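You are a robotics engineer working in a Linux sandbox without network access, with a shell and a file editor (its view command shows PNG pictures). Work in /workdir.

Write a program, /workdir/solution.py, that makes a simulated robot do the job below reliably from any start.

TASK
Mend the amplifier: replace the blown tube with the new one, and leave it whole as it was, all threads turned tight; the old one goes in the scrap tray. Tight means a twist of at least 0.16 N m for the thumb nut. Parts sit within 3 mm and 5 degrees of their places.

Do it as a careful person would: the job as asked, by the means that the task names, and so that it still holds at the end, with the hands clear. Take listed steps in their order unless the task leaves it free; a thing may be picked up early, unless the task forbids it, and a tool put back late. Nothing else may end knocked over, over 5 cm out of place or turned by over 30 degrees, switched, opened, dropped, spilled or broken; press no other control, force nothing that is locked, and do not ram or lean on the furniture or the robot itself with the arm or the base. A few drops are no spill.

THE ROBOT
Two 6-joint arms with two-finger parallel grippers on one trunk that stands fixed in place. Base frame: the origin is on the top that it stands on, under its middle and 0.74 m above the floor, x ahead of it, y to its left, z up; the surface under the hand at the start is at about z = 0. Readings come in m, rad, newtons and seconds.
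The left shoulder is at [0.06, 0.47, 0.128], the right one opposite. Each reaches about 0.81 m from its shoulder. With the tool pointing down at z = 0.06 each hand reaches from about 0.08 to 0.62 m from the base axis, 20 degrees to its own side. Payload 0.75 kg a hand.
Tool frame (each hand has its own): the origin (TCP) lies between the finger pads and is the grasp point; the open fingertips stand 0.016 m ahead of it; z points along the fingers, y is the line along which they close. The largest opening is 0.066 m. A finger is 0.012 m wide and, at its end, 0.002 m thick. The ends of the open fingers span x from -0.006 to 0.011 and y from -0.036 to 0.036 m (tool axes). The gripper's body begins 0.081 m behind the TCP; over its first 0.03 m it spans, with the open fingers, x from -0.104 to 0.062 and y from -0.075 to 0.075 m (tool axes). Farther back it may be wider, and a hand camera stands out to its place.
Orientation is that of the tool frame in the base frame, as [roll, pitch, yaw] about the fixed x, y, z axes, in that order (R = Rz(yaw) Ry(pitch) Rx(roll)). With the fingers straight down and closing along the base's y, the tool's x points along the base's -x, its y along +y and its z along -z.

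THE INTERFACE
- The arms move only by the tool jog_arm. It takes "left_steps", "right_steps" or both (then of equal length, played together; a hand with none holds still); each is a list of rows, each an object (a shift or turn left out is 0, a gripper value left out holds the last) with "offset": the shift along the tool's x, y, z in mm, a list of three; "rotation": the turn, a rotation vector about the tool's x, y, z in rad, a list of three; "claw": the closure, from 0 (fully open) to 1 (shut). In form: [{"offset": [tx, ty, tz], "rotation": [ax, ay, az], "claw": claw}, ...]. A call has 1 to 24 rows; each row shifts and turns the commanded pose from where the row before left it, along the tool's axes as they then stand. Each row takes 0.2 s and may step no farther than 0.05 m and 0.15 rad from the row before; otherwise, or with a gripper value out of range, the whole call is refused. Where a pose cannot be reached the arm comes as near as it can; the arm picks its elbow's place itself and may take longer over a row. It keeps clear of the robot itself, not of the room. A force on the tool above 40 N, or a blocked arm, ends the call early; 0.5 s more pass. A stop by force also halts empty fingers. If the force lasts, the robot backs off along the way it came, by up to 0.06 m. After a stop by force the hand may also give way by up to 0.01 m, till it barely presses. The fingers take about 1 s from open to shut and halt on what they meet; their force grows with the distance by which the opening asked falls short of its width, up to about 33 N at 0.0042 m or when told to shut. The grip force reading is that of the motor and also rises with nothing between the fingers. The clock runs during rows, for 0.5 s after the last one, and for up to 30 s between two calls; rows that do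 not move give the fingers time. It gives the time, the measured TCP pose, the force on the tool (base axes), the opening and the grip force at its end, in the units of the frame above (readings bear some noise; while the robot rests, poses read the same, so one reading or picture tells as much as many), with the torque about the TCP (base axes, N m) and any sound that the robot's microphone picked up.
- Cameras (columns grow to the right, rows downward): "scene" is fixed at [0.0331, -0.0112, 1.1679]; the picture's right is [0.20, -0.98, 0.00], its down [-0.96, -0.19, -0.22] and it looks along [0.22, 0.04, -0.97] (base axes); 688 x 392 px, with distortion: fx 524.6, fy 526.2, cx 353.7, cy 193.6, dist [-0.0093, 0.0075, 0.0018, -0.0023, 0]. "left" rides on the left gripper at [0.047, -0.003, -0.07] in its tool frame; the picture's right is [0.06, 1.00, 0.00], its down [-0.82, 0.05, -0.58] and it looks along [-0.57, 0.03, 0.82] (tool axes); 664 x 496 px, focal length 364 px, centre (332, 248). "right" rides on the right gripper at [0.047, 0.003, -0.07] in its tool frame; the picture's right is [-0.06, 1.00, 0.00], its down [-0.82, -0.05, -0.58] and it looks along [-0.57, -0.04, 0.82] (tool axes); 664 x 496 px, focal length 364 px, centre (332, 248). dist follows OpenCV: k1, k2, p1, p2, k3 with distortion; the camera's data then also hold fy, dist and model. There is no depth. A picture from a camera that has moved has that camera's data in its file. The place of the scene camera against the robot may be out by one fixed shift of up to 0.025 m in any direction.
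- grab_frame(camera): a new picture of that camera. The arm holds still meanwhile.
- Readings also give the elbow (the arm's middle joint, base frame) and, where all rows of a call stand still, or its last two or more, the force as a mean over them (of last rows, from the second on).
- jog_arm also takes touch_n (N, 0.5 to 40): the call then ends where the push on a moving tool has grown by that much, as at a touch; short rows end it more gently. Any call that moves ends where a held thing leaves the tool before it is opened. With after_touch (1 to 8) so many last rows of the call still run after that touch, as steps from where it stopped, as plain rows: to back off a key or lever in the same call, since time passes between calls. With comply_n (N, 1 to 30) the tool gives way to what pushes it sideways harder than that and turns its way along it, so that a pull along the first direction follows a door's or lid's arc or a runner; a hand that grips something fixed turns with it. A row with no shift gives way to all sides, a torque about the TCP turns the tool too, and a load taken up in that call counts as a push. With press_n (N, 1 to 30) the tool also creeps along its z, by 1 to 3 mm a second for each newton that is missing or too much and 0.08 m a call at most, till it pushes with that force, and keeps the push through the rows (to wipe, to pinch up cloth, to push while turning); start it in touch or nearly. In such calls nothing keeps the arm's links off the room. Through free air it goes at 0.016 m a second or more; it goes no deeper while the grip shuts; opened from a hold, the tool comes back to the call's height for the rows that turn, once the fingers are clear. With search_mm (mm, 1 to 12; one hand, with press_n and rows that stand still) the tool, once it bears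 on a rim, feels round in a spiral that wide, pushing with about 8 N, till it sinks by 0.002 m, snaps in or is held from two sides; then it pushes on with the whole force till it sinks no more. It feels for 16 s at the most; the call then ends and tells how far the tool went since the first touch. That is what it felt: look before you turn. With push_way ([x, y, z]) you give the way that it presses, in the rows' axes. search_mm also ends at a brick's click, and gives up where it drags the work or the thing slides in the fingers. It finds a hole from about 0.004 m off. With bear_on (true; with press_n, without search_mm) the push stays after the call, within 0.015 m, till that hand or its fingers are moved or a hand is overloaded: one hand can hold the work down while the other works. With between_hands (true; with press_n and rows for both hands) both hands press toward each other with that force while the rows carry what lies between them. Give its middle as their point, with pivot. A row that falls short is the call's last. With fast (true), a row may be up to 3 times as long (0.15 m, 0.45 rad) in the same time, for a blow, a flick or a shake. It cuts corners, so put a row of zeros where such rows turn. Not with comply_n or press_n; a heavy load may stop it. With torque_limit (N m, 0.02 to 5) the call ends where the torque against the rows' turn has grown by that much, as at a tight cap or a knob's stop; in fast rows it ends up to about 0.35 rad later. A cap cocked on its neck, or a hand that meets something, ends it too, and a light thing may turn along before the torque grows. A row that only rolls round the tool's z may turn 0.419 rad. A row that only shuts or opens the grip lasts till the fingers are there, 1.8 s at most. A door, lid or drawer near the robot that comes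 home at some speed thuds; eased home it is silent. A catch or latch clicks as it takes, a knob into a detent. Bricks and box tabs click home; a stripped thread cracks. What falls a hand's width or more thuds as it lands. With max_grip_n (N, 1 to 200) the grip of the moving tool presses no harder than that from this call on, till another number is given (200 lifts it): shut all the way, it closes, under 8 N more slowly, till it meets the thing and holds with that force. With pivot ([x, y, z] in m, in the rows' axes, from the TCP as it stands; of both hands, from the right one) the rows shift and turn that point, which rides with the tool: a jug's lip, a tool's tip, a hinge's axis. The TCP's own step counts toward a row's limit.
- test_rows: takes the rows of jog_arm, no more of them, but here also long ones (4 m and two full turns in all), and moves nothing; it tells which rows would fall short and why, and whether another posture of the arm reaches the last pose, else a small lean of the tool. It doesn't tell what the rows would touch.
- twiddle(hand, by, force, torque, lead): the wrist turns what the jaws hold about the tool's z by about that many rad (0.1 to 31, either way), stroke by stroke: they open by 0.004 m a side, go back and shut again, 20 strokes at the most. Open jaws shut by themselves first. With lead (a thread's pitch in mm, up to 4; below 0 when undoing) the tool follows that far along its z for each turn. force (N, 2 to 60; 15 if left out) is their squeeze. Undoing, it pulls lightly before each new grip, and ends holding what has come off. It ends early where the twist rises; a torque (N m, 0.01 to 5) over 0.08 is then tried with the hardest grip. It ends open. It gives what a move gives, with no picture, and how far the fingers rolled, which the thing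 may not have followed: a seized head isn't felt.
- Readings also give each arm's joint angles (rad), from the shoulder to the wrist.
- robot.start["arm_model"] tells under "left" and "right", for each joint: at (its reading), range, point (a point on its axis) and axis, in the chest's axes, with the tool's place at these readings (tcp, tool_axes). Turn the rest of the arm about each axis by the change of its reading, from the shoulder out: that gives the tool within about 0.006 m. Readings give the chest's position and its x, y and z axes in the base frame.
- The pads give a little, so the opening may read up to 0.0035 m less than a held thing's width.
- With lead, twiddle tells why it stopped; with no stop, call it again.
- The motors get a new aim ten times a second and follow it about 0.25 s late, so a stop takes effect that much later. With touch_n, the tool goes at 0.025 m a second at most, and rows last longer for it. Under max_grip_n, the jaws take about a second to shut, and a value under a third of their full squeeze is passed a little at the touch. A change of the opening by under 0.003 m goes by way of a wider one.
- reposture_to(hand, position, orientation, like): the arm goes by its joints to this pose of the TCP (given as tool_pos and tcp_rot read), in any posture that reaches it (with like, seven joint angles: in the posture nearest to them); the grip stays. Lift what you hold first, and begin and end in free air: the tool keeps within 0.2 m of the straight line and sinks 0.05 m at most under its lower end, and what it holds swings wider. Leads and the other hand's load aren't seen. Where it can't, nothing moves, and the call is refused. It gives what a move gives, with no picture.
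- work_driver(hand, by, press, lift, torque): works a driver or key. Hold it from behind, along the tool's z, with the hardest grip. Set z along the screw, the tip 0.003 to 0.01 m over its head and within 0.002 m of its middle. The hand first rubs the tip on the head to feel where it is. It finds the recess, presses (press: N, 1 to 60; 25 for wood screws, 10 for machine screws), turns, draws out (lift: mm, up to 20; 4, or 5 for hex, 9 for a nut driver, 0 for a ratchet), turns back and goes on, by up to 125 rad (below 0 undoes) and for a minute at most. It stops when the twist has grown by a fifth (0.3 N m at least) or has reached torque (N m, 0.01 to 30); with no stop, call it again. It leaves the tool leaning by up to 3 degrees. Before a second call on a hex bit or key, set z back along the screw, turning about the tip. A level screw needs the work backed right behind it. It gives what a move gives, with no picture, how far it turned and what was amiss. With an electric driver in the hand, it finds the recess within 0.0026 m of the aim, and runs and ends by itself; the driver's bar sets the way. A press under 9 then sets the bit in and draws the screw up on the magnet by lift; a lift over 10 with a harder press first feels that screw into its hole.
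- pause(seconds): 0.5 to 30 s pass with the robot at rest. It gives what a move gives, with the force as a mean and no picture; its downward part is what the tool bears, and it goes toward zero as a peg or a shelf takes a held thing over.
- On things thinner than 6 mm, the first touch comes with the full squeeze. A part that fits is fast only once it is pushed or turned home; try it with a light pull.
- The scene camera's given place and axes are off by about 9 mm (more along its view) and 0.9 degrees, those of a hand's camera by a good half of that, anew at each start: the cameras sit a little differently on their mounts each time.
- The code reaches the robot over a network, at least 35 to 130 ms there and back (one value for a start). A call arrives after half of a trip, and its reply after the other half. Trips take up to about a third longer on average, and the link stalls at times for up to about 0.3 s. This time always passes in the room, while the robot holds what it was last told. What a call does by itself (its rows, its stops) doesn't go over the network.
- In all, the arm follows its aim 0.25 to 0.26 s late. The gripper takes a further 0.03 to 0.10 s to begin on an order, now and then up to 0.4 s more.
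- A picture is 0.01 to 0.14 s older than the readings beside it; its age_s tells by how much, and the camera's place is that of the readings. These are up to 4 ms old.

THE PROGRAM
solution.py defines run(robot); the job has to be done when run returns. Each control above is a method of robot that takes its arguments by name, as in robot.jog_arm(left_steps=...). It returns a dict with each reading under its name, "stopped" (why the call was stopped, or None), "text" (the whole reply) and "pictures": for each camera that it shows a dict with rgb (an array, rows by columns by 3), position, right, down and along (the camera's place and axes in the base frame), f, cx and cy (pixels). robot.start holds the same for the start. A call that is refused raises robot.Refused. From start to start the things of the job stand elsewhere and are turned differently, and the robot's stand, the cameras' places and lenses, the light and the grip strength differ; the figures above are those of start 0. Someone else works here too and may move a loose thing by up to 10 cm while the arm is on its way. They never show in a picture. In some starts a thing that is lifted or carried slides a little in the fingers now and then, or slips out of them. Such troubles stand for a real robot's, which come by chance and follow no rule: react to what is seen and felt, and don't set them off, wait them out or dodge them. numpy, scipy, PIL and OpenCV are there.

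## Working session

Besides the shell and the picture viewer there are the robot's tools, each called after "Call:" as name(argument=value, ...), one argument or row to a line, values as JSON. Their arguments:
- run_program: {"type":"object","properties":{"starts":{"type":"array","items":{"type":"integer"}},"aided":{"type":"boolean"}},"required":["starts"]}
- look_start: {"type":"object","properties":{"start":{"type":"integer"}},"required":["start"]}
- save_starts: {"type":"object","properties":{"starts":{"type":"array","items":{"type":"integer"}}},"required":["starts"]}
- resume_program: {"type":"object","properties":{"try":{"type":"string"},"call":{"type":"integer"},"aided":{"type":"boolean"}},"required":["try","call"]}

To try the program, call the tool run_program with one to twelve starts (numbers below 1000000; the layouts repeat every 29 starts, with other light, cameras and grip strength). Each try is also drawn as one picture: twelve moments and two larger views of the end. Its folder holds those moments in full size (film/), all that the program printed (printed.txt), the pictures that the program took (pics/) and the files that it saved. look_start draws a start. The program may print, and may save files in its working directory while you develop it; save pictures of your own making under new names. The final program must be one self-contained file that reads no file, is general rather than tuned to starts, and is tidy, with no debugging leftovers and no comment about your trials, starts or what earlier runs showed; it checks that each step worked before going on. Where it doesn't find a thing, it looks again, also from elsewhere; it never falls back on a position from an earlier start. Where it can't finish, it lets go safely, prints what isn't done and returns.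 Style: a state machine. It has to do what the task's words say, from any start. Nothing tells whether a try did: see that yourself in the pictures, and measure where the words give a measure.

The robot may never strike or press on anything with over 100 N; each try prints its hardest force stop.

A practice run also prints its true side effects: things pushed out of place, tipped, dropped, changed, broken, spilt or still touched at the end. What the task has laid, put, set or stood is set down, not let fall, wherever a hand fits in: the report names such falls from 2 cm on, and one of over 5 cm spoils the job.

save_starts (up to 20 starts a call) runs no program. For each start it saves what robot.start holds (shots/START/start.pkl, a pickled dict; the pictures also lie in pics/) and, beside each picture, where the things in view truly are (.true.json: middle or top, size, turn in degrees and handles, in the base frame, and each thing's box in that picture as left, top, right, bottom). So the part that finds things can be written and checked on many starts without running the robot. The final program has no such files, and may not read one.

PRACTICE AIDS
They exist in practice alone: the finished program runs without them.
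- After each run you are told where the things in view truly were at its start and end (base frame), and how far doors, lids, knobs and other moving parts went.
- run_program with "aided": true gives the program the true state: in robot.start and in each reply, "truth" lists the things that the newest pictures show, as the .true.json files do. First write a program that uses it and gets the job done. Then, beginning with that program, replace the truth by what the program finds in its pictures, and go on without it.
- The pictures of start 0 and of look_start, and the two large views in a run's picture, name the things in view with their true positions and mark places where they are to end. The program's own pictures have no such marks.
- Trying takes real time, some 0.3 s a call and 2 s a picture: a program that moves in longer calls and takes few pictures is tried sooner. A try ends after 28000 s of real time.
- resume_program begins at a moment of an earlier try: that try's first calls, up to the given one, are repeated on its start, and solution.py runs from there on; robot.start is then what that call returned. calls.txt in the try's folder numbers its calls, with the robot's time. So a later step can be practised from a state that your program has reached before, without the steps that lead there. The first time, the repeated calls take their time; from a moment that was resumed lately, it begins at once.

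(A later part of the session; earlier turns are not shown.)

```bash
cd /workdir; cat src/80_job.py
```

```text
# ---------------------------------------------------------------- the job

class Job:
    """The state machine.  Each state is a method that returns the next one."""

    MOST_VISITS, MOST_TROUBLES = 20, 25
    TIGHT_TWIST = 0.22      # N m, as a mean over the last steps of the turn; 0.16 is asked
    STRAY = 0.12            # how far a loose thing may have been moved

    def __init__(self, robot):
        self.robot, self.bench = robot, Bench(robot)
        self.pilot = Pilot(self.bench)
        self.state, self.thing, self.surveyed = self.survey, None, False
        self.visits, self.setbacks = collections.Counter(), collections.Counter()
        self.troubles = []

    def step(self):
        self.visits[self.task] += 1
        try:
            if self.state != self.choose and self.tries >= self.MOST_VISITS:
                self.troubles.append(f'the step {self.state.__name__} keeps failing')
                self.state = self.give_up
            self.state = self.state()
        except (Trouble, self.robot.Refused) as trouble:
            print(f'Trouble in the step {self.state.__name__}: {trouble}.')
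            self.troubles.append(str(trouble))
            self.setbacks[self.task] += 1
            if self.thing:
                self.thing.mishaps += 1
            self.state = self.recover if len(self.troubles) < self.MOST_TROUBLES else self.give_up

    @property
    def task(self):
        return self.state.__name__, self.thing

    @property
    def tries(self):
        """How often this state has run for this thing before."""
        return self.visits[self.task] - 1

    def select(self, plans, complaint):
        """The first plan, or a later one if this state has met trouble with this thing before."""
        chosen = list(itertools.islice(plans, 1 + 2 * (self.setbacks[self.task] % 4)))
        if not chosen:
            raise Trouble(complaint)
        return chosen[-1]

    # ---- what to do next

    def pending(self):
        """What is left to do, in order, as (thing, what it needs)."""
        bench = self.bench
        work = []
        if not bench.new.seated:
            work = [(thing, 'taking off') for thing in (*bench.nuts, bench.cage) if not thing.parked]
            # A fallen nut that no hand could get at waits till the cage is off.
            work.sort(key=lambda job: not job[0].seated and self.setbacks['pick', job[0]] > 0)
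        if not bench.tray.contains(bench.old):
            work.append((bench.old, 'scrapping'))
        for thing in (bench.new, bench.cage, *bench.nuts[::-1]):
            if thing.holder or not thing.done:
                work.append((thing, 'fitting'))
        return work

    def choose(self):
        bench = self.bench
        if not self.surveyed:
            return self.survey
        self.thing = next((thing for thing in (bench.new, bench.tray) if thing.local is None), None)
        if self.thing:
            return self.find
        work = self.pending()
        if not work:
            return self.finish
        self.thing, need = next((job for job in work if job[0].holder), work[0])
        thing = self.thing
        if thing.holder:
            if thing.mishaps > 2 or not thing.sure:
                return self.set_aside
            if need == 'scrapping':
                return self.hand_over if next(self.tray_plans(), None) is None else self.scrap
            if need == 'fitting' and self.can_fit(thing.holder, inv(thing.local)):
                return {Nut: self.start_nut, Tube: self.plug_in, Cage: self.fit_cage}[type(thing)]
            return self.hand_over if thing is bench.new and not lengthwise(thing.local) else self.set_aside
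        if not thing.sure:
            return self.find
        if thing in bench.nuts and thing.seated:
            if need == 'taking off':
                return self.undo_nut if thing.to_undo > 0.11 else self.lift_nut
            return self.wind_nut if thing.to_wind > 0.11 else self.tighten_nut
        return self.pick

    def can_fit(self, arm, grasp):
        """Whether this arm, with this grasp, can put the thing in its place."""
        thing = self.thing
        seat = thing.seat_for(grasp)
        if arm is not thing.arm or seat is None:
            return False
        return arm.leeway(raised(self.bench.amplifier @ seat @ grasp, thing.ENTRY)) > -0.03

    # ---- looking

    def sight(self):
        """Seek the amplifier with the free hands' cameras, from high over the bench."""
        free = [arm for arm in self.bench.arms[::-1] if not arm.held]
        for share, arm in itertools.product((1.0, 0.6, 0.2), free):
            y = share * arm.shoulder[1]
            self.pilot.go(arm, hand_pose((0.22, y, 0.33), -np.sign(y) * math.pi / 2))
            if self.bench.look(arm, seek=True).exact:
                return
        raise Trouble('the amplifier is not in sight')

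    def survey(self):
        """Find the amplifier, calibrate both arms on it and note the tray and the new tube."""
        bench, views = self.bench, []
        bench.sighted = False
        if self.tries or not bench.overview(seek=True).exact:
            self.sight()
        for arm, side in ((bench.right, -1), (bench.left, 1)):
            arm.see_fingers(arm.view_of(self.robot.grab_frame(camera=arm.side)['pictures'][arm.side]))
            for heading in (0, 1.6, 3.0):
                place = apply(bench.amplifier, (0.04, 0.03 + 0.07 * side, 0.27))
                self.pilot.go(arm, hand_pose(place, -side * heading, -0.25))
                views.append(bench.look(arm))
            if sum(view.exact for view in views[-3:]) < 2:
                raise Trouble(f'the {arm.side} camera does not find the amplifier')
        self.pilot.stow(bench.left)
        views = [view for view in (*views, bench.overview()) if view.exact]
        for thing in (bench.tray, bench.tube_rest, bench.new):
            bench.locate(thing, views, math.inf)
        for nut in bench.nuts:
            if norm(nut.arm.outward(nut.pose)) > norm(bench.other(nut.arm).outward(nut.pose)) + 0.15:
                nut.leave_to(bench.other(nut.arm))
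        self.surveyed = True
        return self.choose

    def sweep(self, thing):
        """Pictures that may show a thing: the scene camera's, then the hands' from place to place."""
        bench = self.bench
        for arm in bench.arms:
            self.pilot.stow(arm)
        last = bench.amplifier[:3, 3] if thing.local is None else thing.centre
        yield bench.overview()
        for point in sorted(table_grid((0, 0.5), (-0.4, 0.45), 0.16).reshape(-1, 3), key=lambda p: norm(p - last)):
            view = self.pilot.look_at(point + UP * (bench.floor(point) + 0.02), target=thing, distance=0.33)
            if view:
                yield view

    def inspect(self, thing):
        """Look at a thing from near by and from several sides, till its pose is sure."""
        views, headings = [], []

        def dislike(heading):
            return sum(3 * ramp(abs(wrap(heading - used)), 2.0, 0) for used in headings)

        for _ in range(5):
            view = self.pilot.look_at(thing.centre, target=thing, distance=thing.SIGHT, dislike=dislike)
            if not view:
                break
            headings.append(bearing(view.pose[:3, 2]))
            if self.bench.locate(thing, views[-1:] + [view], 0.02 if views else self.STRAY):
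                views.append(view)
            if len(headings) > len(views) + 1 or len(views) > 1 and (thing is not self.bench.new or thing.marked):
                break
        for neighbour in (self.bench.tray, self.bench.tube_rest):
            if views and (neighbour.local is None or 0 < norm(neighbour.centre - thing.centre) < 0.15):
                self.bench.locate(neighbour, views, self.STRAY)
        return len(views) > 1

    def find(self):
        thing = self.thing
        thing.sure = thing.local is not None and self.inspect(thing) or any(
            self.bench.locate(thing, [view], math.inf) and self.inspect(thing) for view in self.sweep(thing))
        if not thing.sure:
            raise Trouble(f'the {thing.name} is nowhere to be seen')
        return self.choose

    # ---- carrying

    def grasp_plans(self):
        """Arms and grasps that get at the thing, first those that serve to fit it; narrow ones only in need."""
        thing, arms, options = self.thing, self.bench.arms, []
        for arm, (cost, grasp) in itertools.product(arms, thing.grasps(thing.pose)):
            turning = norm(turn_of(inv(arm.pose) @ thing.pose @ grasp))
            detour = (arm is thing.arm) == (thing is self.bench.new and crosswise(grasp))
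            options.append((cost + 0.3 * turning + 10 * (not self.can_fit(arm, grasp)) + 2 * detour, arm, grasp))
        rooms = {arm: self.bench.clearance(arm, thing, thing.gape, beside=[]) for arm in arms}
        options.sort(key=lambda option: option[0])
        narrow, roomy = [], False
        for _, arm, grasp in options:
            room = self.pilot.room_down_to(arm, thing.pose @ grasp, rooms[arm])
            if room > Pilot.SNUG:
                roomy = True
                yield arm, grasp
            elif room > Pilot.BARE:
                narrow.append((room, arm, grasp))
        if thing.mishaps and not roomy:
            yield from (option[1:] for option in sorted(narrow, key=lambda option: -option[0]))

    def pick(self):
        bench, thing = self.bench, self.thing
        if thing.mishaps and not thing.seated and not self.inspect(thing):
            return self.find
        arm, grasp = self.select(self.grasp_plans(), f'no hand can get at the {thing.name}')
        planned = thing.pose @ grasp
        top = apply(thing.pose, thing.points)[:, 2].max()
        lookout = backed(planned, 0.045 * ramp(-planned[2, 0], 0.4, 0.7))   # a low camera would look over the thing
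        arm.open(thing.gape)
        self.pilot.go(arm, drawn_up(lookout, top + 0.04 - lookout[2, 3]))
        thing.sure = bench.locate(thing, [bench.look(arm)], self.STRAY * (not thing.seated))
        change = pose_step(inv(planned) @ thing.pose @ grasp)
        if not thing.sure or norm(change[3:]) > 8 * MM or norm(change[:3]) > 12 * DEG:
            thing.sure &= norm(change[3:]) < 15 * MM
            self.setbacks[self.task] += self.tries > 1
            return self.choose
        pose = thing.pose @ grasp
        arm.settle(arm.leaned(drawn_up(pose, top + 0.02 - pose[2, 3])), 2 * MM, tries=2)
        arm.settle(pose, 1 * MM, tries=3)
        if norm(arm.miss(pose)) > 5 * MM:
            raise Trouble(f'the hand does not get down to the {thing.name}')
        arm.grip()
        if thing.askew(grasp):
            thing.pose, thing.sure = thing.stood(thing.pose), False
        if abs(arm.width - thing.WIDTH) > (4 if thing.sure else 12) * MM:
            thing.sure = False
            raise Trouble(f'the fingers did not get the {thing.name}')
        lift = 0.11 if thing is bench.cage and bench.floor(thing.centre) else 0.028
        del self.visits[self.task], self.setbacks[self.task]
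        thing.hand_to(arm)
        arm.lag.doubt(0.008)
        arm.move(arm.leaned(drawn_up(pose, 0.018)), 4 * MM, free=False)
        arm.move(arm.leaned(drawn_up(pose, lift)), 0.012)
        if thing.sure:
            self.gauge()
        return self.choose

    def gauge(self, watcher=None):
        """Measure how the thing sits in the hand, if need be with the other hand's camera too."""
        views = [self.bench.look(arm) for arm in (self.thing.holder, watcher) if arm]
        if not self.bench.gauge(self.thing, views):
            raise Trouble(f'the {self.thing.name} cannot be made out in the hand')

    def watch(self, point):
        """The free hand, its camera set on a point of the amplifier from the front left; or None."""
        amplifier = self.bench.amplifier
        view = self.pilot.look_at(apply(amplifier, point), target=self.thing,
                                  dislike=lambda heading: 2 * abs(wrap(heading - bearing(amplifier[:, 0]) + 0.8)))
        return view and self.bench.other(self.thing.holder)

    def hand_for(self, goal):
        """The hand's pose that holds the thing at a pose in the amplifier's frame."""
        return self.bench.amplifier @ goal @ inv(self.thing.local)

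    def steady(self, goal, within, watcher=None):
        """Hold the thing at a pose in the amplifier's frame, correcting by sight."""
        thing, arm = self.thing, self.thing.holder
        for _ in range(4):
            arm.settle(self.hand_for(goal), 0.8 * within, thing.local[:3, 3])
            self.gauge(watcher)
            leaning = norm(turn_between(thing.pose[:3, 2], (self.bench.amplifier @ goal)[:3, 2]))
            if thing.offset(goal)[0] < within and leaning < 2 * DEG:
                break

    def let_go(self, height):
        """Open, withdraw and see where the thing has come to rest."""
        thing, arm = self.thing, self.thing.holder
        arm.open(thing.OPENING)
        arm.rise(height, 0.012)
        thing.sure = self.bench.locate(thing, [self.bench.look(arm)], 0.03 * (not thing.sure))

    def spot_plans(self):
        """Free places, in the amplifier's frame, at which a hand can get a better hold of the thing later."""
        bench, thing, arm = self.bench, self.thing, self.thing.holder
        rooms = {hand: bench.clearance(hand, thing, thing.OPENING, beside=[]) for hand in bench.arms}
        held = inv(thing.local)
        rest = thing.rest_for(held)
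        if crosswise(held):
            later = [(hand, grasp) for _, grasp in thing.grasps(rest) for hand in bench.arms
                     if not thing.askew(grasp) and thing.rest_for(grasp)[2, 2] > rest[2, 2] + 0.5]
        else:
            later = [(thing.arm, grasp) for cost, grasp in thing.grasps(np.eye(4))
                     if cost < 0.5 and self.can_fit(thing.arm, grasp)]
        unready = rest[2, 2] < 0.99 or not thing.sure
        strays = [level(way) * 0.01 for way in circle(4)] if unready else [np.zeros(3)]

        def suits(pose):
            return self.pilot.allows(arm, raised(pose, 3 * MM) @ held, rooms[arm]) and (not later or any(
                all(self.pilot.allows(hand, shifted(pose, stray) @ grasp, rooms[hand]) for stray in strays)
                for hand, grasp in later))

        for spot in bench.spots(thing, roomy=unready):
            poses = [spun(spot, yaw) @ rest for yaw in circle(1 if thing is bench.cage else 24)]
            poses.sort(key=lambda pose: norm(arm.inverse(pose @ held) - arm.joints))
            yield from (inv(bench.amplifier) @ pose for pose in itertools.islice(filter(suits, poses), 1))

    def set_aside(self):
        """Stand the held thing on a free spot."""
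        thing, arm = self.thing, self.thing.holder
        self.bench.overview()
        spot = self.select(self.spot_plans(), f'there is no free place for the {thing.name}')
        self.pilot.go(arm, self.hand_for(raised(spot, 0.03)))
        if thing.sure and thing.mishaps < 5 and self.bench.gauge(thing, [self.bench.look(arm)]):
            self.steady(raised(spot, 7 * MM), 2.5 * MM)
            arm.lower(self.hand_for(raised(spot, 7 * MM)), 0.022)
        else:
            arm.lower(arm.pose, arm.pose[2, 3] - spot[2, 3])
        self.let_go(0.05)
        thing.parked = thing.sure and thing.upright
        if thing is self.bench.new:
            thing.sure &= thing.marked
        return self.choose

    # ---- tubes

    def meeting_plans(self):
        """Poses of the holding hand, high over the bench, and grasps by which the other can take the tube."""
        bench, tube, giver = self.bench, self.thing, self.thing.holder
        taker, room = bench.other(giver), bench.clearance(giver, tube, tube.OPENING, tube, beside=[])

        def way_out(pose):
            return [backed(pose, distance) for distance in (0, 0.035, 0.07)]

        def reaches(arm, pose):
            return all(arm.leeway(step) > 0.15 for step in way_out(pose))

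        options = []
        for x, y, z, way, lean, spin in itertools.product(
                (0.16, 0.22, 0.28), (-0.06, 0, 0.06), (0.2, 0.27), (-0.5, 0, 0.5), (0.55, 0.8, 1.05), circle(12)):
            axis = level(bearing(taker.shoulder - giver.shoulder) + way + math.pi / 2)
            tipping = turn(axis * (lean if crosswise(tube.local) else -lean))
            pose = spun(frame(tipping, (x, y, z)), spin) @ inv(tube.local)
            if reaches(giver, pose):
                options.append((3 * z + pose[2, 2] + abs(way) / 2 + abs(lean - 0.8) + abs(x - 0.22) + abs(y), pose))
        options.sort(key=lambda option: option[0])
        for grasp in tube.second_grasps():
            poses = (pose for _, pose in options if reaches(taker, pose @ tube.local @ grasp)
                     and min(map(room, way_out(pose))) > Pilot.AMPLE)
            for pose in itertools.islice(poses, 0, 15, 5):
                near = bench.clearance(taker, tube, tube.OPENING, beside=giver.solids(pose))
                if min(map(near, way_out(pose @ tube.local @ grasp))) > 0.012:
                    yield pose, grasp

    def hand_over(self):
        """Pass the tube to the other hand, which takes it by its other end."""
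        bench, tube, giver = self.bench, self.thing, self.thing.holder
        taker = bench.other(giver)
        if not tube.marked:
            tube.local = spun(tube.local, bearing((inv(tube.local) @ giver.mount())[:3, 3]))
        pose, grasp = self.select(self.meeting_plans(), f'the hands cannot pass the {tube.name}')
        self.pilot.go(giver, pose)
        self.gauge()
        taker.open(tube.OPENING)
        self.pilot.travel(taker, backed(tube.pose @ grasp, 0.07))
        for distance in (0.048, 0):
            if not bench.gauge(tube, [bench.look(taker, at_other_hand=True)], sideways=4):
                raise Trouble(f'the {taker.side} camera does not find the {tube.name}')
            taker.settle(backed(tube.pose @ grasp, distance), 1.5 * MM, tries=2)
        taker.grip()
        leaving = giver if abs(taker.width - tube.WIDTH) < 4 * MM else taker
        tube.hand_to(bench.other(leaving))
        leaving.open(tube.OPENING)
        leaving.move(backed(leaving.pose, 0.06), 0.012)
        self.gauge()
        return self.choose

    def tray_plans(self):
        """Poses, in the amplifier's frame, in which the held tube lies nearly flat in the tray."""
        bench, tube, arm = self.bench, self.thing, self.thing.holder
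        room, held = bench.clearance(arm, tube, tube.OPENING, tube, beside=[]), inv(tube.local)
        options = []
        for heading, slope, spin in itertools.product(circle(24), range(0, 46, 3), (0, math.pi)):
            pose = spun(flat_pose(0, 0, heading) @ frame(turn([0, (slope - 90) * DEG, 0])), spin - heading_of(held))
            pose = shifted(pose, -apply(pose, tube.middle))
            pose = raised(pose, TRAY_FLOOR - apply(pose, tube.points)[:, 2].min())
            options += [(slope / 10 + abs(math.sin(heading)) + abs(ahead) / 30 + spin / 10,
                         bench.tray.pose @ shifted(pose, level(heading) * ahead * MM)) for ahead in (0, 10, 20, -10)]
        for _, pose in sorted(options, key=lambda option: option[0]):
            if self.pilot.allows(arm, pose @ held, room):
                yield inv(bench.amplifier) @ pose

    def scrap(self):
        """Lay the blown tube in the tray, while the other hand's camera watches."""
        bench, tube, arm = self.bench, self.thing, self.thing.holder
        scene, complaint = bench.overview(), 'the hand cannot get into the scrap tray'
        for thing in (bench.tray, bench.new):
            bench.locate(thing, [scene], self.STRAY)
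        place, planned = self.select(self.tray_plans(), complaint), bench.tray.centre
        self.pilot.go(arm, self.hand_for(raised(place, 0.06)))
        view = self.pilot.look_at(planned, target=bench.tray, distance=Tray.SIGHT) or bench.look(arm)
        if not bench.locate(bench.tray, [view], self.STRAY) and view.share(corners(bench.tray.obstacle())) > 0.5:
            bench.tray.local = None
            raise Trouble('the scrap tray is not in sight')
        if norm(bench.tray.centre - planned) > 0.015:
            return self.choose
        self.gauge()
        pose = self.hand_for(raised(self.select(self.tray_plans(), complaint), 7 * MM))
        arm.settle(pose, 3 * MM, tries=2)
        arm.lower(pose, 0.022)
        arm.open(arm.width + 8 * MM)
        arm.rise(0.09)
        self.pilot.stow(bench.other(arm))
        self.pilot.stow(arm)
        lying = turn_between(tube.pose[:3, 2], tube.pose[:3, 2] * [1, 1, 0])
        tube.pose = swung(tube.pose, lying, apply(tube.pose, UP * 0.012))
        tube.sure = bench.locate(tube, [bench.overview()], 0.05)
        return self.choose

    def plug_in(self):
        """Press the new tube into its socket, red stripe to red mark.  The other hand watches later tries."""
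        tube, arm = self.thing, self.thing.holder
        if not tube.near_seat(0.012, 0.05):
            self.pilot.go(arm, self.hand_for(raised(tube.seat, 0.045)))
            tube.marked = False
            self.gauge()
            if not self.can_fit(arm, inv(tube.local)):
                return self.choose
        over = raised(shifted(tube.seat, self.grope()), tube.ENTRY)
        watcher = self.watch((-0.02, 0, DECK + 0.04)) if self.tries > 1 else None
        self.steady(over, 0.8 * MM, watcher)
        arm.sounds = ''
        arm.lower(self.hand_for(over), tube.ENTRY + 0.008)
        if self.tries and not tube.near_seat(4 * MM, 8 * MM):
            arm.press(12, search_mm=3)
            self.gauge(watcher)
        for force in (12, 18):
            if tube.near_seat(4 * MM, 8 * MM) and 'snap' not in arm.sounds:
                arm.press(force)
        self.gauge(watcher)
        if tube.seated:
            self.let_go(0.045)
        else:
            arm.move(raised(arm.pose, 0.012), 4 * MM, free=False)
        return self.choose

    # ---- cage

    def fit_cage(self):
        """Lower the cage over the tubes till the studs come through its flange."""
        cage, arm = self.thing, self.thing.holder
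        if not cage.near_seat(0.012, 0.12):
            self.pilot.go(arm, self.hand_for(raised(cage.seat, 0.11)))
        watcher = self.watch((-0.02, 0.1, DECK + 0.02))
        if cage.offset(cage.seat)[1] > 0.06:
            self.steady(raised(cage.seat, 0.1), 3 * MM, watcher)
        over = raised(shifted(cage.seat, self.grope()), cage.ENTRY)
        self.steady(over, 1 * MM, watcher)
        arm.lower(self.hand_for(over), cage.ENTRY + 0.01)
        self.gauge(watcher)
        if cage.seated:
            self.let_go(0.05)
        else:
            arm.move(self.hand_for(over), 4 * MM, free=False)
        return self.choose

    def grope(self):
        """A small shift that differs from try to try."""
        return level(2.4 * self.tries) * 0.7 * MM * math.sqrt(max(self.tries - 1, 0))

    # ---- thumb nuts

    def straddle(self, deeper=0.0):
        """Put the open fingers round the nut on its stud, leaning away from the cage."""
        bench, nut, arm = self.bench, self.thing, self.thing.arm
        grasps = (nut.grasp(nut.heading, tilt) for tilt in range(nut.tilt, 30))
        grasp = next((grasp for grasp in grasps if self.can_fit(arm, grasp)), None)
        if grasp is None:
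            raise Trouble(f'the {nut.name} is out of reach')

        def pose():
            return frame((bench.amplifier @ nut.seat)[:3, :3], nut.pose[:3, 3]) @ grasp

        if norm(arm.miss(pose())) > 0.015:
            arm.open(nut.OPENING)
            self.pilot.go(arm, raised(pose(), 0.03))
        nut.sure = bench.locate(nut, [bench.look(arm)])
        if not nut.seated:
            raise Trouble(f'the {nut.name} is not on its stud')
        gap = nut.offset(nut.seat)[1]
        seen = THREAD_TURNS - gap / THREAD_PITCH
        nut.turns = np.clip(nut.turns, seen - 2, seen + 2)
        arm.settle(raised(pose(), -np.clip(gap, 0, deeper)), 1 * MM, tries=7)
        return arm

    def spin(self, turns, squeeze):
        """Turn the nut on or back by this much, in six strokes at most; stop if the hand creeps off it."""
        nut, arm, way = self.thing, self.thing.arm, np.sign(turns)
        goal, roll = nut.turns + turns, 0.0
        for _ in range(6):
            angle = np.clip((goal - nut.turns) * math.tau, -2 * nut.swing, 2 * nut.swing)
            arm.stroke(way * nut.swing - angle - roll, angle, squeeze)
            roll, made = way * nut.swing, angle / math.tau * (arm.width > nut.WIDTH / 2)
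            nut.turns, nut.pose = nut.turns + made, raised(nut.pose, -made * THREAD_PITCH)
            if abs(goal - nut.turns) < 0.1 or not made or arm.pose[2, 3] - nut.pose[2, 3] > 26.5 * MM:
                break
        arm.play([arm.opening(nut.OPENING)] + arm.roll_rows(-roll))

    def undo_nut(self):
        """Break the nut loose and turn it back, but not off the end of its thread."""
        nut = self.thing
        self.straddle()
        if nut.tight:
            nut.tight = False
            self.spin(-3 / 8, HARD)
        else:
            self.spin(-nut.to_undo, LIGHT)
        return self.choose

    def lift_nut(self):
        """A last, short stroke and a light pull: the nut comes along, or needs more."""
        nut, arm = self.thing, self.straddle()
        arm.stroke(nut.swing, -nut.swing, FIRM)
        arm.grip()
        start = arm.pose
        nut.hand_to(arm)
        for height in (4 * MM, 8 * MM, 12 * MM):
            arm.move(raised(start, height), 4 * MM, free=False)
            if arm.miss(raised(start, height))[2] > (4.5 * MM if arm.force[2] < -6 else 7 * MM):
                break
        if self.bench.gauge(nut, [self.bench.look(arm)]) and not nut.near_seat(8 * MM, 0.01):
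            nut.turns = 0
            arm.rise(0.015)
        else:
            arm.move(start, 4 * MM, free=False)
            arm.open(nut.OPENING)
        return self.choose

    def start_nut(self):
        """Set the held nut on its stud and turn it into the thread."""
        nut, arm = self.thing, self.thing.holder
        seat = nut.seat_for(inv(nut.local))
        if not nut.near_seat(0.012, 0.04):
            self.pilot.go(arm, self.hand_for(raised(seat, 0.03)))
            self.gauge()
        over = raised(shifted(seat, self.grope()), nut.ENTRY)
        self.steady(over, 0.9 * MM)
        arm.lower(self.hand_for(over), 0.02)
        self.gauge()
        if nut.near_seat(2.5 * MM, 7.8 * MM):
            nut.hand_to(None)
            nut.turns = nut.swing / math.tau
            arm.play([dict(claw=1.0)] + arm.roll_rows(nut.swing), max_grip_n=LIGHT)
            arm.open(nut.OPENING)
            arm.play(arm.roll_rows(-nut.swing))
        else:
            arm.move(self.hand_for(over), 4 * MM, free=False)
        return self.choose

    def wind_nut(self):
        """Turn the nut down to a little short of the flange."""
        self.straddle(deeper=1 * MM)
        self.spin(self.thing.to_wind, LIGHT)
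        return self.choose

    def tighten_nut(self):
        """Turn on in small steps with a hard grip till the twist is well over what is asked."""
        nut, arm = self.thing, self.straddle()
        arm.stroke(-nut.swing, 0, HARD)
        start, twists, most, turned = arm.pose, [0.0] * 8, 0.0, 0.0
        while turned < 2 * nut.swing and most < self.TIGHT_TWIST and norm(arm.miss(start)) < 5 * MM:
            angle = 0.1 if twists[-1] < 0.1 else 0.03
            arm.play(arm.roll_rows(angle) + [{}] * 2)
            twists.append(arm.twist)
            most, turned = max(most, np.mean(twists[-8:])), turned + angle
        arm.open(nut.OPENING)
        arm.play(arm.roll_rows(nut.swing - turned))
        arm.rise(0.03, 0.01)
        nut.sure = self.bench.locate(nut, [self.bench.look(arm)])
        nut.tight = most > 0.9 * self.TIGHT_TWIST and nut.near_seat(3 * MM, 2.5 * MM)
        return self.choose

    # ---- endings

    def withdraw(self, arm):
        """Lift a hand out of whatever it is in, letting go of all but a thing that it carries."""
        if not arm.held or arm.held.seated:
            arm.open(max(arm.width, min(arm.width + 0.012, 0.04)))
        if arm.pose[2, 3] < 0.22:
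            arm.rise(0.04, 0.008)

    def recover(self):
        """Free the hands and make sure that the amplifier is where it is taken to be."""
        bench = self.bench
        for arm in bench.arms:
            self.withdraw(arm)
        if self.surveyed:
            bench.calibration.set_amplifier(bench.amplifier, 2 * MM)
            if not (bench.overview(seek=True).exact or any(bench.look(arm).exact for arm in bench.arms)):
                self.sight()
        return self.choose

    def finish(self):
        for arm in self.bench.arms:
            self.pilot.stow(arm)
        print('The amplifier is mended and the blown tube is in the scrap tray.')

    def give_up(self):
        """Put down what is held, clear the hands and tell what is not done."""
        for arm in self.bench.arms:
            try:
                if arm.held:
                    arm.lower(arm.pose, arm.pose[2, 3])
                    arm.open(arm.held.OPENING)
                self.withdraw(arm)
                self.pilot.stow(arm)
            except (Trouble, self.robot.Refused) as trouble:
                print(f'The {arm.side} hand could not be cleared: {trouble}.')
        print(f'Stopped because {self.troubles[-1]}.')
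        for thing, need in self.pending():
            print(f'Not done: {need} the {thing.name}.')


def run(robot):
    job = Job(robot)
    while job.state:
        job.step()
```

```bash
cd /workdir; cat src/70_moves.py
```

```text
# ---------------------------------------------------------------- ways

class Pilot:
    """Takes the hands about the bench without touching anything."""

    BARE, SNUG, AMPLE = 3 * MM, 8 * MM, 22 * MM

    def __init__(self, bench):
        self.bench = bench

    def room_down_to(self, arm, pose, room):
        """The room that the hand has as it comes down to this pose; none if it cannot."""
        if min(arm.leeway(pose), arm.leeway(drawn_up(pose, 0.015))) < 0.01:
            return 0.0
        there = room(pose)
        return min(there, room(arm.leaned(drawn_up(pose, 0.06)))) if there > self.BARE else there

    def allows(self, arm, pose, room):
        return self.room_down_to(arm, pose, room) > self.SNUG

    def ways(self, arm, goal, passable):
        """Lists of poses by which to reach the goal: none, then ever higher ones, then any."""
        yield []
        ends, lowest = (arm.pose, goal), max(arm.pose[2, 3], goal[2, 3])
        for reach, height in itertools.product((1.0, 0.33), np.arange(lowest, max(lowest + 0.01, 0.4), 0.025)):
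            lifted = [raised(pose, height - pose[2, 3]) for pose in ends]
            drawn_in = [arm.drawn_in(pose, reach) for pose in lifted]
            yield [lifted[0], *drawn_in, lifted[1]]
        shifts = sorted(np.random.default_rng(0).uniform((-0.16, -0.16, 0), 0.16, (120, 3)), key=norm)
        exits = [[shifted(end, shift) for shift in shifts if passable([end, arm.leaned(shifted(end, shift))])]
                 for end in ends]
        yield from itertools.product(*(poses[::1 + len(poses) // 14] for poses in exits))

    def travel(self, arm, goal):
        room = self.bench.clearance(arm, arm.held, load=arm.held)
        if room(goal) < 0:
            raise Trouble(f'the {arm.side} hand has no room where it should go')
        ends = [(pose[:3, 3], min(room(pose), self.AMPLE) - 3 * MM) for pose in (arm.pose, goal)]

        def clear(pose):
            need = min(self.AMPLE, *(margin + 0.12 * norm(pose[:2, 3] - at[:2]) for at, margin in ends))
            return arm.leeway(pose, arm.PASSABLE) > -0.04 and room(pose) >= need

        def passable(poses):
            joints = [arm.inverse(pose) for pose in poses]
            return all(clear(pose) for a, b in zip(joints, joints[1:]) for pose in arm.between(a, b, 0.02)[1:])

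        for way in self.ways(arm, goal, passable):
            poses = [arm.pose, *map(arm.leaned, way), goal]
            if passable(poses):
                for before, pose in zip(poses, poses[1:]):
                    if norm(pose - before) > 1e-3:
                        arm.move(pose, 0.025 if arm.held else 0.04)
                return
        raise Trouble(f'the {arm.side} hand has no free way')

    def stow(self, arm):
        """Bring a hand back in front of its own base."""
        rest = hand_pose((0.22, arm.shoulder[1], 0.28), 0)
        if norm(arm.miss(rest)) > 0.04:
            self.travel(arm, rest)

    def go(self, arm, pose):
        if not self.bench.other(arm).held:
            self.stow(self.bench.other(arm))
        self.travel(arm, arm.leaned(pose))

    def vantage(self, point, arms, target=None, distance=0.2, dislike=lambda heading: 0):
        """An arm, and a pose from which its camera has a point in plain sight."""
        aim = frame(None, (distance * math.sin(18 * DEG) - 0.047, 0, 0.069 - distance * math.cos(18 * DEG)))
        options = []
        for arm, heading, tilt in itertools.product(arms, circle(18), (-15, 0, 15, 30, 45)):
            pose = hand_pose(point, heading, tilt * DEG) @ aim
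            if arm.leeway(pose) > 0.03:
                effort = abs(arm.inverse(pose) - arm.joints) @ [0.5, 0.5, 0.3, 0.1, 0.1, 0.1]
                options.append((effort + abs(tilt - 15) / 30 + dislike(heading), arm, pose))
        busy = [solid for arm in self.bench.arms if arm not in arms for solid in arm.solids()]
        rooms = {arm: self.bench.clearance(arm, beside=busy) for arm in arms}
        solids = self.bench.solids(target) + busy
        for _, arm, pose in sorted(options, key=lambda option: option[0]):
            eye = (pose @ arm.mount())[:3, 3]
            if not any(s.blocks(eye, point[None], 0.9)[0] for s in solids) and rooms[arm](pose) > self.AMPLE:
                return arm, pose
        return None, None

    def look_at(self, point, **wishes):
        """A picture of a point by an empty hand, or None if neither can get it."""
        arm, pose = self.vantage(point, [arm for arm in self.bench.arms if not arm.held], **wishes)
        if arm is None:
            return None
        self.go(arm, pose)
        if arm.width < 0.055:
            arm.open()
        return self.bench.look(arm)
```

```bash
cd /workdir; cat tools/build; echo ------; cat exp/dev.py; echo -----; head -5 runs/040_start2043/calls.txt; sed -n 215,232p runs/040_start2043/calls.txt | cut -c1-200; ls tools
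```

```text
#!/usr/bin/env python3
# build [final] | build [RUN CALL] [-x 'python code'] : dev build
import sys,glob,pickle,base64,py_compile
a=sys.argv[1:]; s=''.join(open(f).read() for f in sorted(glob.glob('/workdir/src/*.py')))
if a!=['final']:
    if '-x' in a: i=a.index('-x'); s+='\n'+a[i+1]+'\n'; a=a[:i]
    if a:
        S=[x for x in pickle.load(open(glob.glob(f'/workdir/runs/{a[0]}')[0]+'/dev.pkl','rb'))['snaps'] if x[0]==int(a[1])][0]; print(S[:2]); s+=f"SNAP='{base64.b64encode(S[2]).decode()}'\n"
    s+=open('/workdir/exp/dev.py').read()
open('/workdir/solution.py','w').write(s); py_compile.compile('/workdir/solution.py',doraise=True)
------

# ======== dev wrapper
import pickle, time, traceback, sys
LOG=[]; TXT=open('dev.txt','w'); NCALL=[0]
def f1(a,n=1): return '['+' '.join(f'{x:.{n}f}' for x in np.ravel(a))+']'
def say(*a): print(*a,file=TXT,flush=True)
def pstr(T):
    lean=turn_between(-UP,T[:3,2]); return f1(T[:3,3]/MM)+f1(lean[:2]/DEG)+' hd %.1f'%(bearing(-turn(-lean)@T[:3,0])/DEG)
def ostr(T):
    lean=turn_between(UP,T[:3,2]); return f1(T[:3,3]/MM)+f1(lean[:2]/DEG)+' yaw %.1f'%(bearing(turn(-lean)@T[:3,0])/DEG)
class Rec:
    def __init__(s,r): s._r=r; s.start=r.start; s.Refused=r.Refused; s.truth=r.start.get('truth'); LOG.append(('start',{},r.start))
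    def __getattr__(s,n):
        def f(**kw):
            o=getattr(s._r,n)(**kw); NCALL[0]+=1
            LOG.append((n,kw,o))
            if o.get('truth'): s.truth=o['truth']
            s.lastkw=(n,{k:(v if 'steps' not in k else len(v)) for k,v in kw.items()})
            return o
        return f
_note=Arm.note
def note(s,o):
    _note(s,o)
    if not hasattr(s,'aim'): return
    std=('time_s','left_','right_','chest','left joints','right joints','truth','stops so far')
    extra=[l for l in o['text'].split('\n') if not l.startswith(std)]
    n,kw=s.robot.lastkw
    say(f"#{NCALL[0]} t{o['time_s']:.0f} {s.side[0]} {n[:3]}",*[f'{k}={v}' if 'steps' not in k else v for k,v in kw.items()],'|',pstr(s.pose),'F'+f1(s.force,0),'Tz%.2f w%.1f'%(s.torque[2],s.width/MM),*extra)
Arm.note=note
_fit=Fit.__init__; NFIT=[0]
def fit_init(s,views,solids,camera,cov,*a,**kw):
    t=time.time(); _fit(s,views,solids,camera,cov,*a,**kw); NFIT[0]+=1; s.no=NFIT[0]
    who=[f.name for f in traceback.extract_stack()[-5:-1]]
    s.chi=norm(np.linalg.lstsq(s.root,s.x,rcond=1e-6)[0])
    if who[-1]=='update': say(f'#{NCALL[0]}   f{s.no} {who[-3]}/{who[-2]} {s.score:.2f} n{s.count} chi{s.chi:.1f}'); draw(s)
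def draw(s):
    ims=[]
    for v in s.views[-2:]:
        im=np.ascontiguousarray((255*(v.image[...,::-1].clip(0,255)/255)**0.7).astype(np.uint8)); c=s.camera(v,s.x)
        P,N,C=v.outline(c,s.solids,s.others,s.keep)
        cv2.drawContours(im,cv2.findContours(v.hidden.astype(np.uint8),cv2.RETR_LIST,cv2.CHAIN_APPROX_SIMPLE)[0],-1,(120,60,0),1)
        if len(P):
            px=v.pixels(apply(inv(c),P)); off,ok=v.find_edges(px,unit((N@c[:3,:3])[:,:2]),C,3)
            for u,g in zip(px,ok&(abs(off)<1.5)): cv2.circle(im,tuple(np.round(u).astype(int)),1,(255,255,0) if g else (255,0,255),-1)
        ims.append(cv2.copyMakeBorder(im,0,496-im.shape[0],0,0,cv2.BORDER_CONSTANT)[:,:664])
    cv2.imwrite(f'fit{s.no:03d}.jpg',np.hstack(ims),[cv2.IMWRITE_JPEG_QUALITY,85])
Fit.__init__=fit_init
_ft=fit_thing; FITS=[]
def fit_thing(*a,**k):
    f=_ft(*a,**k); FITS.append(f); return f
def versus(b,th):
    t=b.robot.truth; t=t['things'] if isinstance(t,dict) else t or []
    n={'cage':'tube cage'}.get(th.name,th.name.replace('left ','').replace('right ',''))
    for x in t:
        if x['name']=='tube amplifier': AMP0[:]=np.r_[np.subtract(x['centre'][:2],(.034,0)),0]
    c=apply(inv(b.amplifier),th.centre)
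    m=[(norm(x['centre']-AMP0-c),'TRUE-est'+f1((x['centre']-AMP0-c)/MM)+' yaw %.0f tilt %.0f'%(x['yaw']+90,x['tilt'])) for x in t if x['name']==n]
    return min(m)[1] if m else ''
AMP0=np.zeros(3)
def watch(name):
    old=getattr(Bench,name)
    def f(b,th,views,*a,**k):
        FITS.clear(); t=time.time(); before=None if th.local is None else th.local.copy(); CASES.append((NCALL[0],name,th.name,[v.no for v in views],k,dumps(b)))
        r=old(b,th,views,*a,**k)
        fit=(min(FITS,key=lambda f:norm(f.pose[:3,3]-th.pose[:3,3])) if r else max(FITS,key=lambda f:f.score)) if FITS else None
        if fit: draw(fit)
        d=pose_step(inv(before)@th.local) if r and before is not None else np.zeros(6)
        say(f'#{NCALL[0]}   {name} {th.name}:','ok' if r else 'FAIL',fit and f'f{fit.no} {fit.score:.2f}/{fit.merit:.2f} n{fit.count} of{len(FITS)}',ostr(inv(b.amplifier)@th.pose)+' d%.1fmm %.1fdeg'%(norm(d[3:])/MM,norm(d[:3])/DEG)+(' unmarked' if not getattr(th,'marked',1) else '')+' '+versus(b,th) if r else '',f'({time.time()-t:.1f}s)')
        return r
    setattr(Bench,name,f)
CASES=[]; watch('locate'); watch('gauge')
import io,base64,zlib
class _P(pickle.Pickler):
    def persistent_id(s,o):
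        if isinstance(o,Rec): return 'robot'
        if isinstance(o,type) and globals().get(o.__name__) is o and o.__module__==__name__: return o.__name__
        if isinstance(o,View): return 'none'
        if isinstance(o,np.ndarray) and o.shape==GRID.shape: return 'GRID'
        if isinstance(o,list):
            for n in ('NUT','CAGE','TUBE','TRAY'):
                if o is globals()[n]: return n
GRID=TableMap().grid
def dumps(obj):
    b=io.BytesIO(); _P(b).dump(obj); return zlib.compress(b.getvalue())
def unsnap(robot):
    u=pickle.Unpickler(io.BytesIO(zlib.decompress(base64.b64decode(SNAP)))); u.persistent_load=lambda n:robot if n=='robot' else globals().get(n)
    NCALL[0],NFIT[0],AMP0[:],obj=u.load(); return obj
VIEWS=[]; SNAPS=[]
def record(name):
    old=getattr(Bench,name)
    def f(b,*a,**k):
        CASES.append((NCALL[0]+1,name,a[0].side if a else 'scene',[len(VIEWS)],k,dumps(b)))
        v=old(b,*a,**k); v.no=len(VIEWS); side=a[0].side if a else 'scene'
        VIEWS.append(dict(call=NCALL[0],log=len(LOG)-1,side=side,pose=v.pose,amp=b.amplifier,exact=v.exact,hid=zlib.compress(v.hidden.tobytes()))); return v
    setattr(Bench,name,f)
record('look'); record('overview')
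def run(robot):
    robot=Rec(robot)
    try:
        job=unsnap(robot) if 'SNAP' in globals() else Job(robot)
        if 'PREP' in globals(): PREP(job)
        while job.state:
            name=job.state.__name__; n=len(job.troubles)
            if name!='choose':
                say(f'=== #{NCALL[0]} {name} {job.thing and job.thing.name}'); SNAPS.append((NCALL[0],name,dumps((NCALL[0],NFIT[0],AMP0,job))))
                if 'STOP' in globals() and STOP(job): break
            job.step()
            for t in job.troubles[n:]: say('!!! TROUBLE',t)
    except BaseException: say('!!! CRASH',traceback.format_exc()); print(traceback.format_exc()[-300:])
    finally:
        for n,kw,o in LOG:
            for p in (o.get('pictures') or {}).values():
                if p['rgb'].ndim==3: p['rgb']=cv2.imencode('.jpg',p['rgb'],[cv2.IMWRITE_JPEG_QUALITY,96,cv2.IMWRITE_JPEG_SAMPLING_FACTOR,cv2.IMWRITE_JPEG_SAMPLING_FACTOR_444])[1].ravel()
        pickle.dump(LOG,open('log.pkl','wb')); pickle.dump(dict(views=VIEWS,snaps=SNAPS,cases=CASES),open('dev.pkl','wb'))
-----
1 0.2 s grab_frame
2 1.7 s grab_frame
3 3.5 s jog_arm
4 5.5 s jog_arm
5 5.5 s grab_frame
215 463.8 s jog_arm
216 463.9 s grab_frame
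217 470.4 s jog_arm
218 472.0 s jog_arm
219 472.0 s grab_frame
220 475.8 s jog_arm
221 475.8 s grab_frame
222 481.6 s jog_arm
223 482.3 s jog_arm
224 482.4 s grab_frame
225 485.8 s jog_arm
226 485.8 s grab_frame
227 488.9 s jog_arm
228 492.3 s jog_arm
229 493.4 s jog_arm
230 493.5 s grab_frame
231 497.5 s jog_arm
232 497.5 s grab_frame
ampmove.py
ba.py
build
crops.py
drift.py
ed.py
fall.py
fall2
gal.py
kin.py
land.py
last
lib.py
mock.py
mock2
mont.py
odd
pics.py
plugs.py
raw.py
seat.py
seg
show
states
story
strokes.py
summ.py
t1.py
t10.py
t11.py
t12.py
t13.py
t14.py
t15.py
t16.py
t17.py
t18.py
t19.py
t2.py
t20.py
t21.py
t22.py
t23.py
t24.py
t25.py
t3.py
t30.py
t31.py
t32.py
t33.py
t34.py
t35.py
t36.py
t4.py
t40.py
t41.py
t42.py
t43.py
t5.py
t50.py
t51.py
t52.py
t53.py
t6.py
t7.py
t8.py
t9.py
tight
tries.py
vis.py
where.py
```

```bash
cd /workdir; tools/build -x "STOP=lambda job: job.bench.new.sure or (job.state.__name__=='recover')" 2>&1 | tail -3; cat tools/lib.py; cat tools/seg
```

```text
import glob,pickle,sys
exec(''.join(open(f).read() for f in sorted(glob.glob('/workdir/src/*.py'))))
np.set_printoptions(precision=1,suppress=True,linewidth=200)
class Fake:
    def __init__(s,start): s.start=start
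def load(d): return pickle.load(open(d+'/log.pkl','rb'))
import os,json
import io,zlib
GRID=TableMap().grid
_P={}
def PTS(n,t):
    if n not in _P: _P[n]=filling(t.solids)
    return _P[n]
class Run:
    def __init__(s,g):
        s.d=glob.glob(f'/workdir/runs/{g}')[0] if '/' not in g else g; s.log=load(s.d); s.__dict__.update(pickle.load(open(s.d+'/dev.pkl','rb'))); s.name=s.d.split('/')[-1]
    def bench(s,blob):
        u=pickle.Unpickler(io.BytesIO(zlib.decompress(blob))); u.persistent_load=lambda n:s if n=='robot' else globals().get(n.replace('OLD_','').replace('NEW_','')); o=u.load()
        b=o[3].bench if isinstance(o,tuple) else o
        for a in b.arms: a.foot=FOOT.moved(frame(None,a.shoulder*[1,1,0]))
        for t in b.things: t.points=PTS(t.name,t)
        return o
    def picture(s,no):
        m=s.views[no]; p=dict(s.log[m['log']][2]['pictures'][m['side']]); p['rgb']=cv2.imdecode(p['rgb'],1); return p
    def view(s,no):
        m=s.views[no]; v=View(s.picture(no)); v.pose,v.exact,v.no=m['pose'],m['exact'],no; v.hidden=np.frombuffer(zlib.decompress(m['hid']),np.uint8).reshape(v.hidden.shape).copy(); return v
    def grab_frame(s,camera): return dict(pictures={camera:s.picture(s.next)})
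    def case(s,call,kinds=('locate','gauge'),k=0):
        c=[c for c in s.cases if c[0]==call and c[1] in kinds][k]; return s.open(c)
    def open(s,c):
        b=s.bench(c[5]); s.next=c[3][-1]; return b,next((t for t in b.things if t.name==c[2]),None),[s.view(n) for n in c[3]]
    def truth(s,no,b,th):
        """(centre in amp frame, entry)"""
        amp=None
        for n,kw,o in s.log[:s.views[no]['log']+1]:
            t=o.get('truth') or []; t=t['things'] if isinstance(t,dict) else t
            for x in t:
                if x['name']=='tube amplifier': amp=np.r_[np.subtract(x['centre'][:2],(.034,0)),0]
        n={'cage':'tube cage'}.get(th.name,th.name.replace('left ','').replace('right ',''))
        m=[(x['centre']-amp,x) for x in t if x['name']==n and amp is not None]
        return min(m,key=lambda e:norm(e[0]-apply(inv(b.amplifier),th.centre)) if th.local is not None else 0) if m else (None,None)
def overlay(v,solids,pose,others=(),im=None):
    if im is None: im=np.ascontiguousarray((255*(v.image[...,::-1].clip(0,255)/255)**0.7).astype(np.uint8))
    camera=inv(pose)@v.pose; P,N,C=v.outline(camera,solids,placed(others,inv(pose)))
    if len(P):
        px=v.pixels(apply(inv(camera),P)); off,ok=v.find_edges(px,unit((N@camera[:3,:3])[:,:2]),C,3)
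        for u,g in zip(px,ok&(abs(off)<1.5)): cv2.circle(im,tuple(np.round(u).astype(int)),1,(255,255,0) if g else (255,0,255),-1)
    return cv2.copyMakeBorder(im,0,496-im.shape[0],0,0,cv2.BORDER_CONSTANT)[:,:664]
def save(ims,cols,sc=1,name='a'):
    ims=[cv2.resize(i,None,fx=sc,fy=sc,interpolation=cv2.INTER_AREA if sc<1 else cv2.INTER_CUBIC) for i in ims]
    while len(ims)%cols: ims.append(ims[0]*0)
    cv2.imwrite(f'/workdir/view/{name}.png',np.vstack([np.hstack(ims[i:i+cols]) for i in range(0,len(ims),cols)]))
def crop(v,c,M,mid,r,n=300):
    u=v.pixels(apply(inv(c),mid)); k=n/2/(r*v.focal/norm(apply(inv(c),mid)))
    im=cv2.warpAffine((255*(v.image[...,::-1].clip(0,255)/255)**0.7).astype(np.uint8),np.array([[k,0,n/2-u[0]*k],[0,k,n/2-u[1]*k]]),(n,n),flags=cv2.INTER_CUBIC)
    P,N,C=v.outline(c,M)
    if len(P):
        px=v.pixels(apply(inv(c),P)); off,ok=v.find_edges(px,unit((N@c[:3,:3])[:,:2]),C,3)
        for q,g in zip(px,ok&(abs(off)<1.5)): cv2.circle(im,tuple(np.round((q-u)*k+n/2).astype(int)),1,(255,255,0) if g else (255,0,255),-1)
    return im

def ps(T): l,h=split(T,-UP); return '%s t%.0f h%.0f'%((T[:3,3]/MM).round().astype(int).tolist(),norm(l)/DEG,h/DEG)
def why(arm,pose,without=None,width=None,load=None,B=None):
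    b=B or job.bench; S=b.solids(without); f,body=hand_points(round((width or arm.width)/MM)); o=[]
    for n,P in (('fing',apply(pose,f)),('body',apply(pose,body)),('load',apply(pose@load.local,load.points) if load else None),('fore',np.linspace(*arm.links(arm.inverse(pose))[1:],6))):
        if P is not None:
            d,k=min((x.distance(P).min(),k) for k,x in enumerate(S)); o.append('%s z%.0f leaf%.0f %.0f@%s'%(n,P[:,2].min()/MM,np.maximum(b.table.read(b.table.leaflet_room(),P),P[:,2]-.27).min()/MM,d/MM,(S[k].middle/MM).round()))
    print(ps(pose),'q',np.round(arm.inverse(pose),2).tolist(),*o,sep=' | ')

def tmap(b):
    t=b.table; m=np.zeros((*t.bare.shape,3),np.uint8); m[t.ever_bare]=(0,70,0); m[t.bare]=(0,170,0); m[t.leaflet_room()<1e-4]=(255,255,255); m[t.cover(b.solids())]+=np.uint8((0,0,150))
    return m[::-1,::-1]
#!/bin/bash
# seg RUNglob FROM TO : dev log between call numbers
/workdir/tools/show $(ls -d /workdir/runs/$1) | awk -v a=$2 -v b=$3 '{ if (match($0,/#[0-9]+/)) n=substr($0,RSTART+1,RLENGTH-1)+0; if (n>=a && n<=b) print }' | sed 's/ thumb nut/ nut/' | cut -c1-${W:-200}
```

Call:
run_program(
  starts=[2043],
  aided=true,
)

```text
start 2043: the program ran to its end; ended at 567 s after 260 calls; force stops 0; side effects: none; picture: runs/041_start2043/film.png
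truly, at the start (base frame, m): tube cage middle [0.147, -0.18, 0.123], turned -90.0 degrees; rectifier tube middle [0.147, -0.236, 0.102], turned -90.0 degrees; new tube middle [0.119, 0.187, 0.043], turned -25.0 degrees; thumb nut middle [0.147, -0.054, 0.068], turned -90.0 degrees; thumb nut middle [0.147, -0.306, 0.068], turned -90.0 degrees; blown tube middle [0.147, -0.18, 0.102], turned -90.0 degrees; scrap tray inside top [0.242, 0.055, 0.004], turned -90.0 degrees; bass neck leaflet middle [0.491, 0.46, 0.133], turned -90.0 degrees; bass neck middle [0.317, 0.466, 0.016], turned -90.0 degrees; tuner nut middle [0.226, 0.445, 0.012], turned 90.0 degrees; tuner nut middle [0.226, 0.405, 0.012], turned 90.0 degrees; tuner washer middle [0.188, 0.445, 0.016], turned 90.0 degrees; peg board middle [0.207, 0.465, 0.01], turned -90.0 degrees; tuner washer middle [0.188, 0.405, 0.016], turned 90.0 degrees; bass tuner middle [0.215, 0.587, 0.027], turned -90.0 degrees; tube amplifier middle [0.181, -0.18, 0.062], turned -90.0 degrees
truly, at the end (base frame, m): tube cage middle [-0.088, -0.129, 0.065], turned 0.0 degrees; rectifier tube middle [0.147, -0.236, 0.102], turned -90.0 degrees; new tube middle [0.119, 0.187, 0.043], turned -25.0 degrees; thumb nut middle [0.183, -0.057, 0.066], turned -68.0 degrees; thumb nut middle [0.272, -0.35, 0.008], turned -77.0 degrees; blown tube middle [0.252, 0.059, 0.02], turned -106.0 degrees; scrap tray inside top [0.242, 0.055, 0.004], turned -90.0 degrees; tube amplifier middle [0.181, -0.18, 0.062], turned -90.0 degrees; tuner washer middle [0.188, 0.445, 0.016], turned 90.0 degrees; amplifier leaflet middle [0.48, -0.159, 0.133], turned -90.0 degrees; tuner nut middle [0.226, 0.445, 0.012], turned 90.0 degrees; tuner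 washer middle [0.188, 0.405, 0.016], turned 90.0 degrees; peg board middle [0.207, 0.465, 0.01], turned -90.0 degrees; tuner nut middle [0.226, 0.405, 0.012], turned 90.0 degrees; bass neck middle [0.317, 0.466, 0.016], turned -90.0 degrees; bass tuner middle [0.215, 0.587, 0.027], turned -90.0 degrees
Trouble in the step find: the new tube is nowhere to be seen.
```

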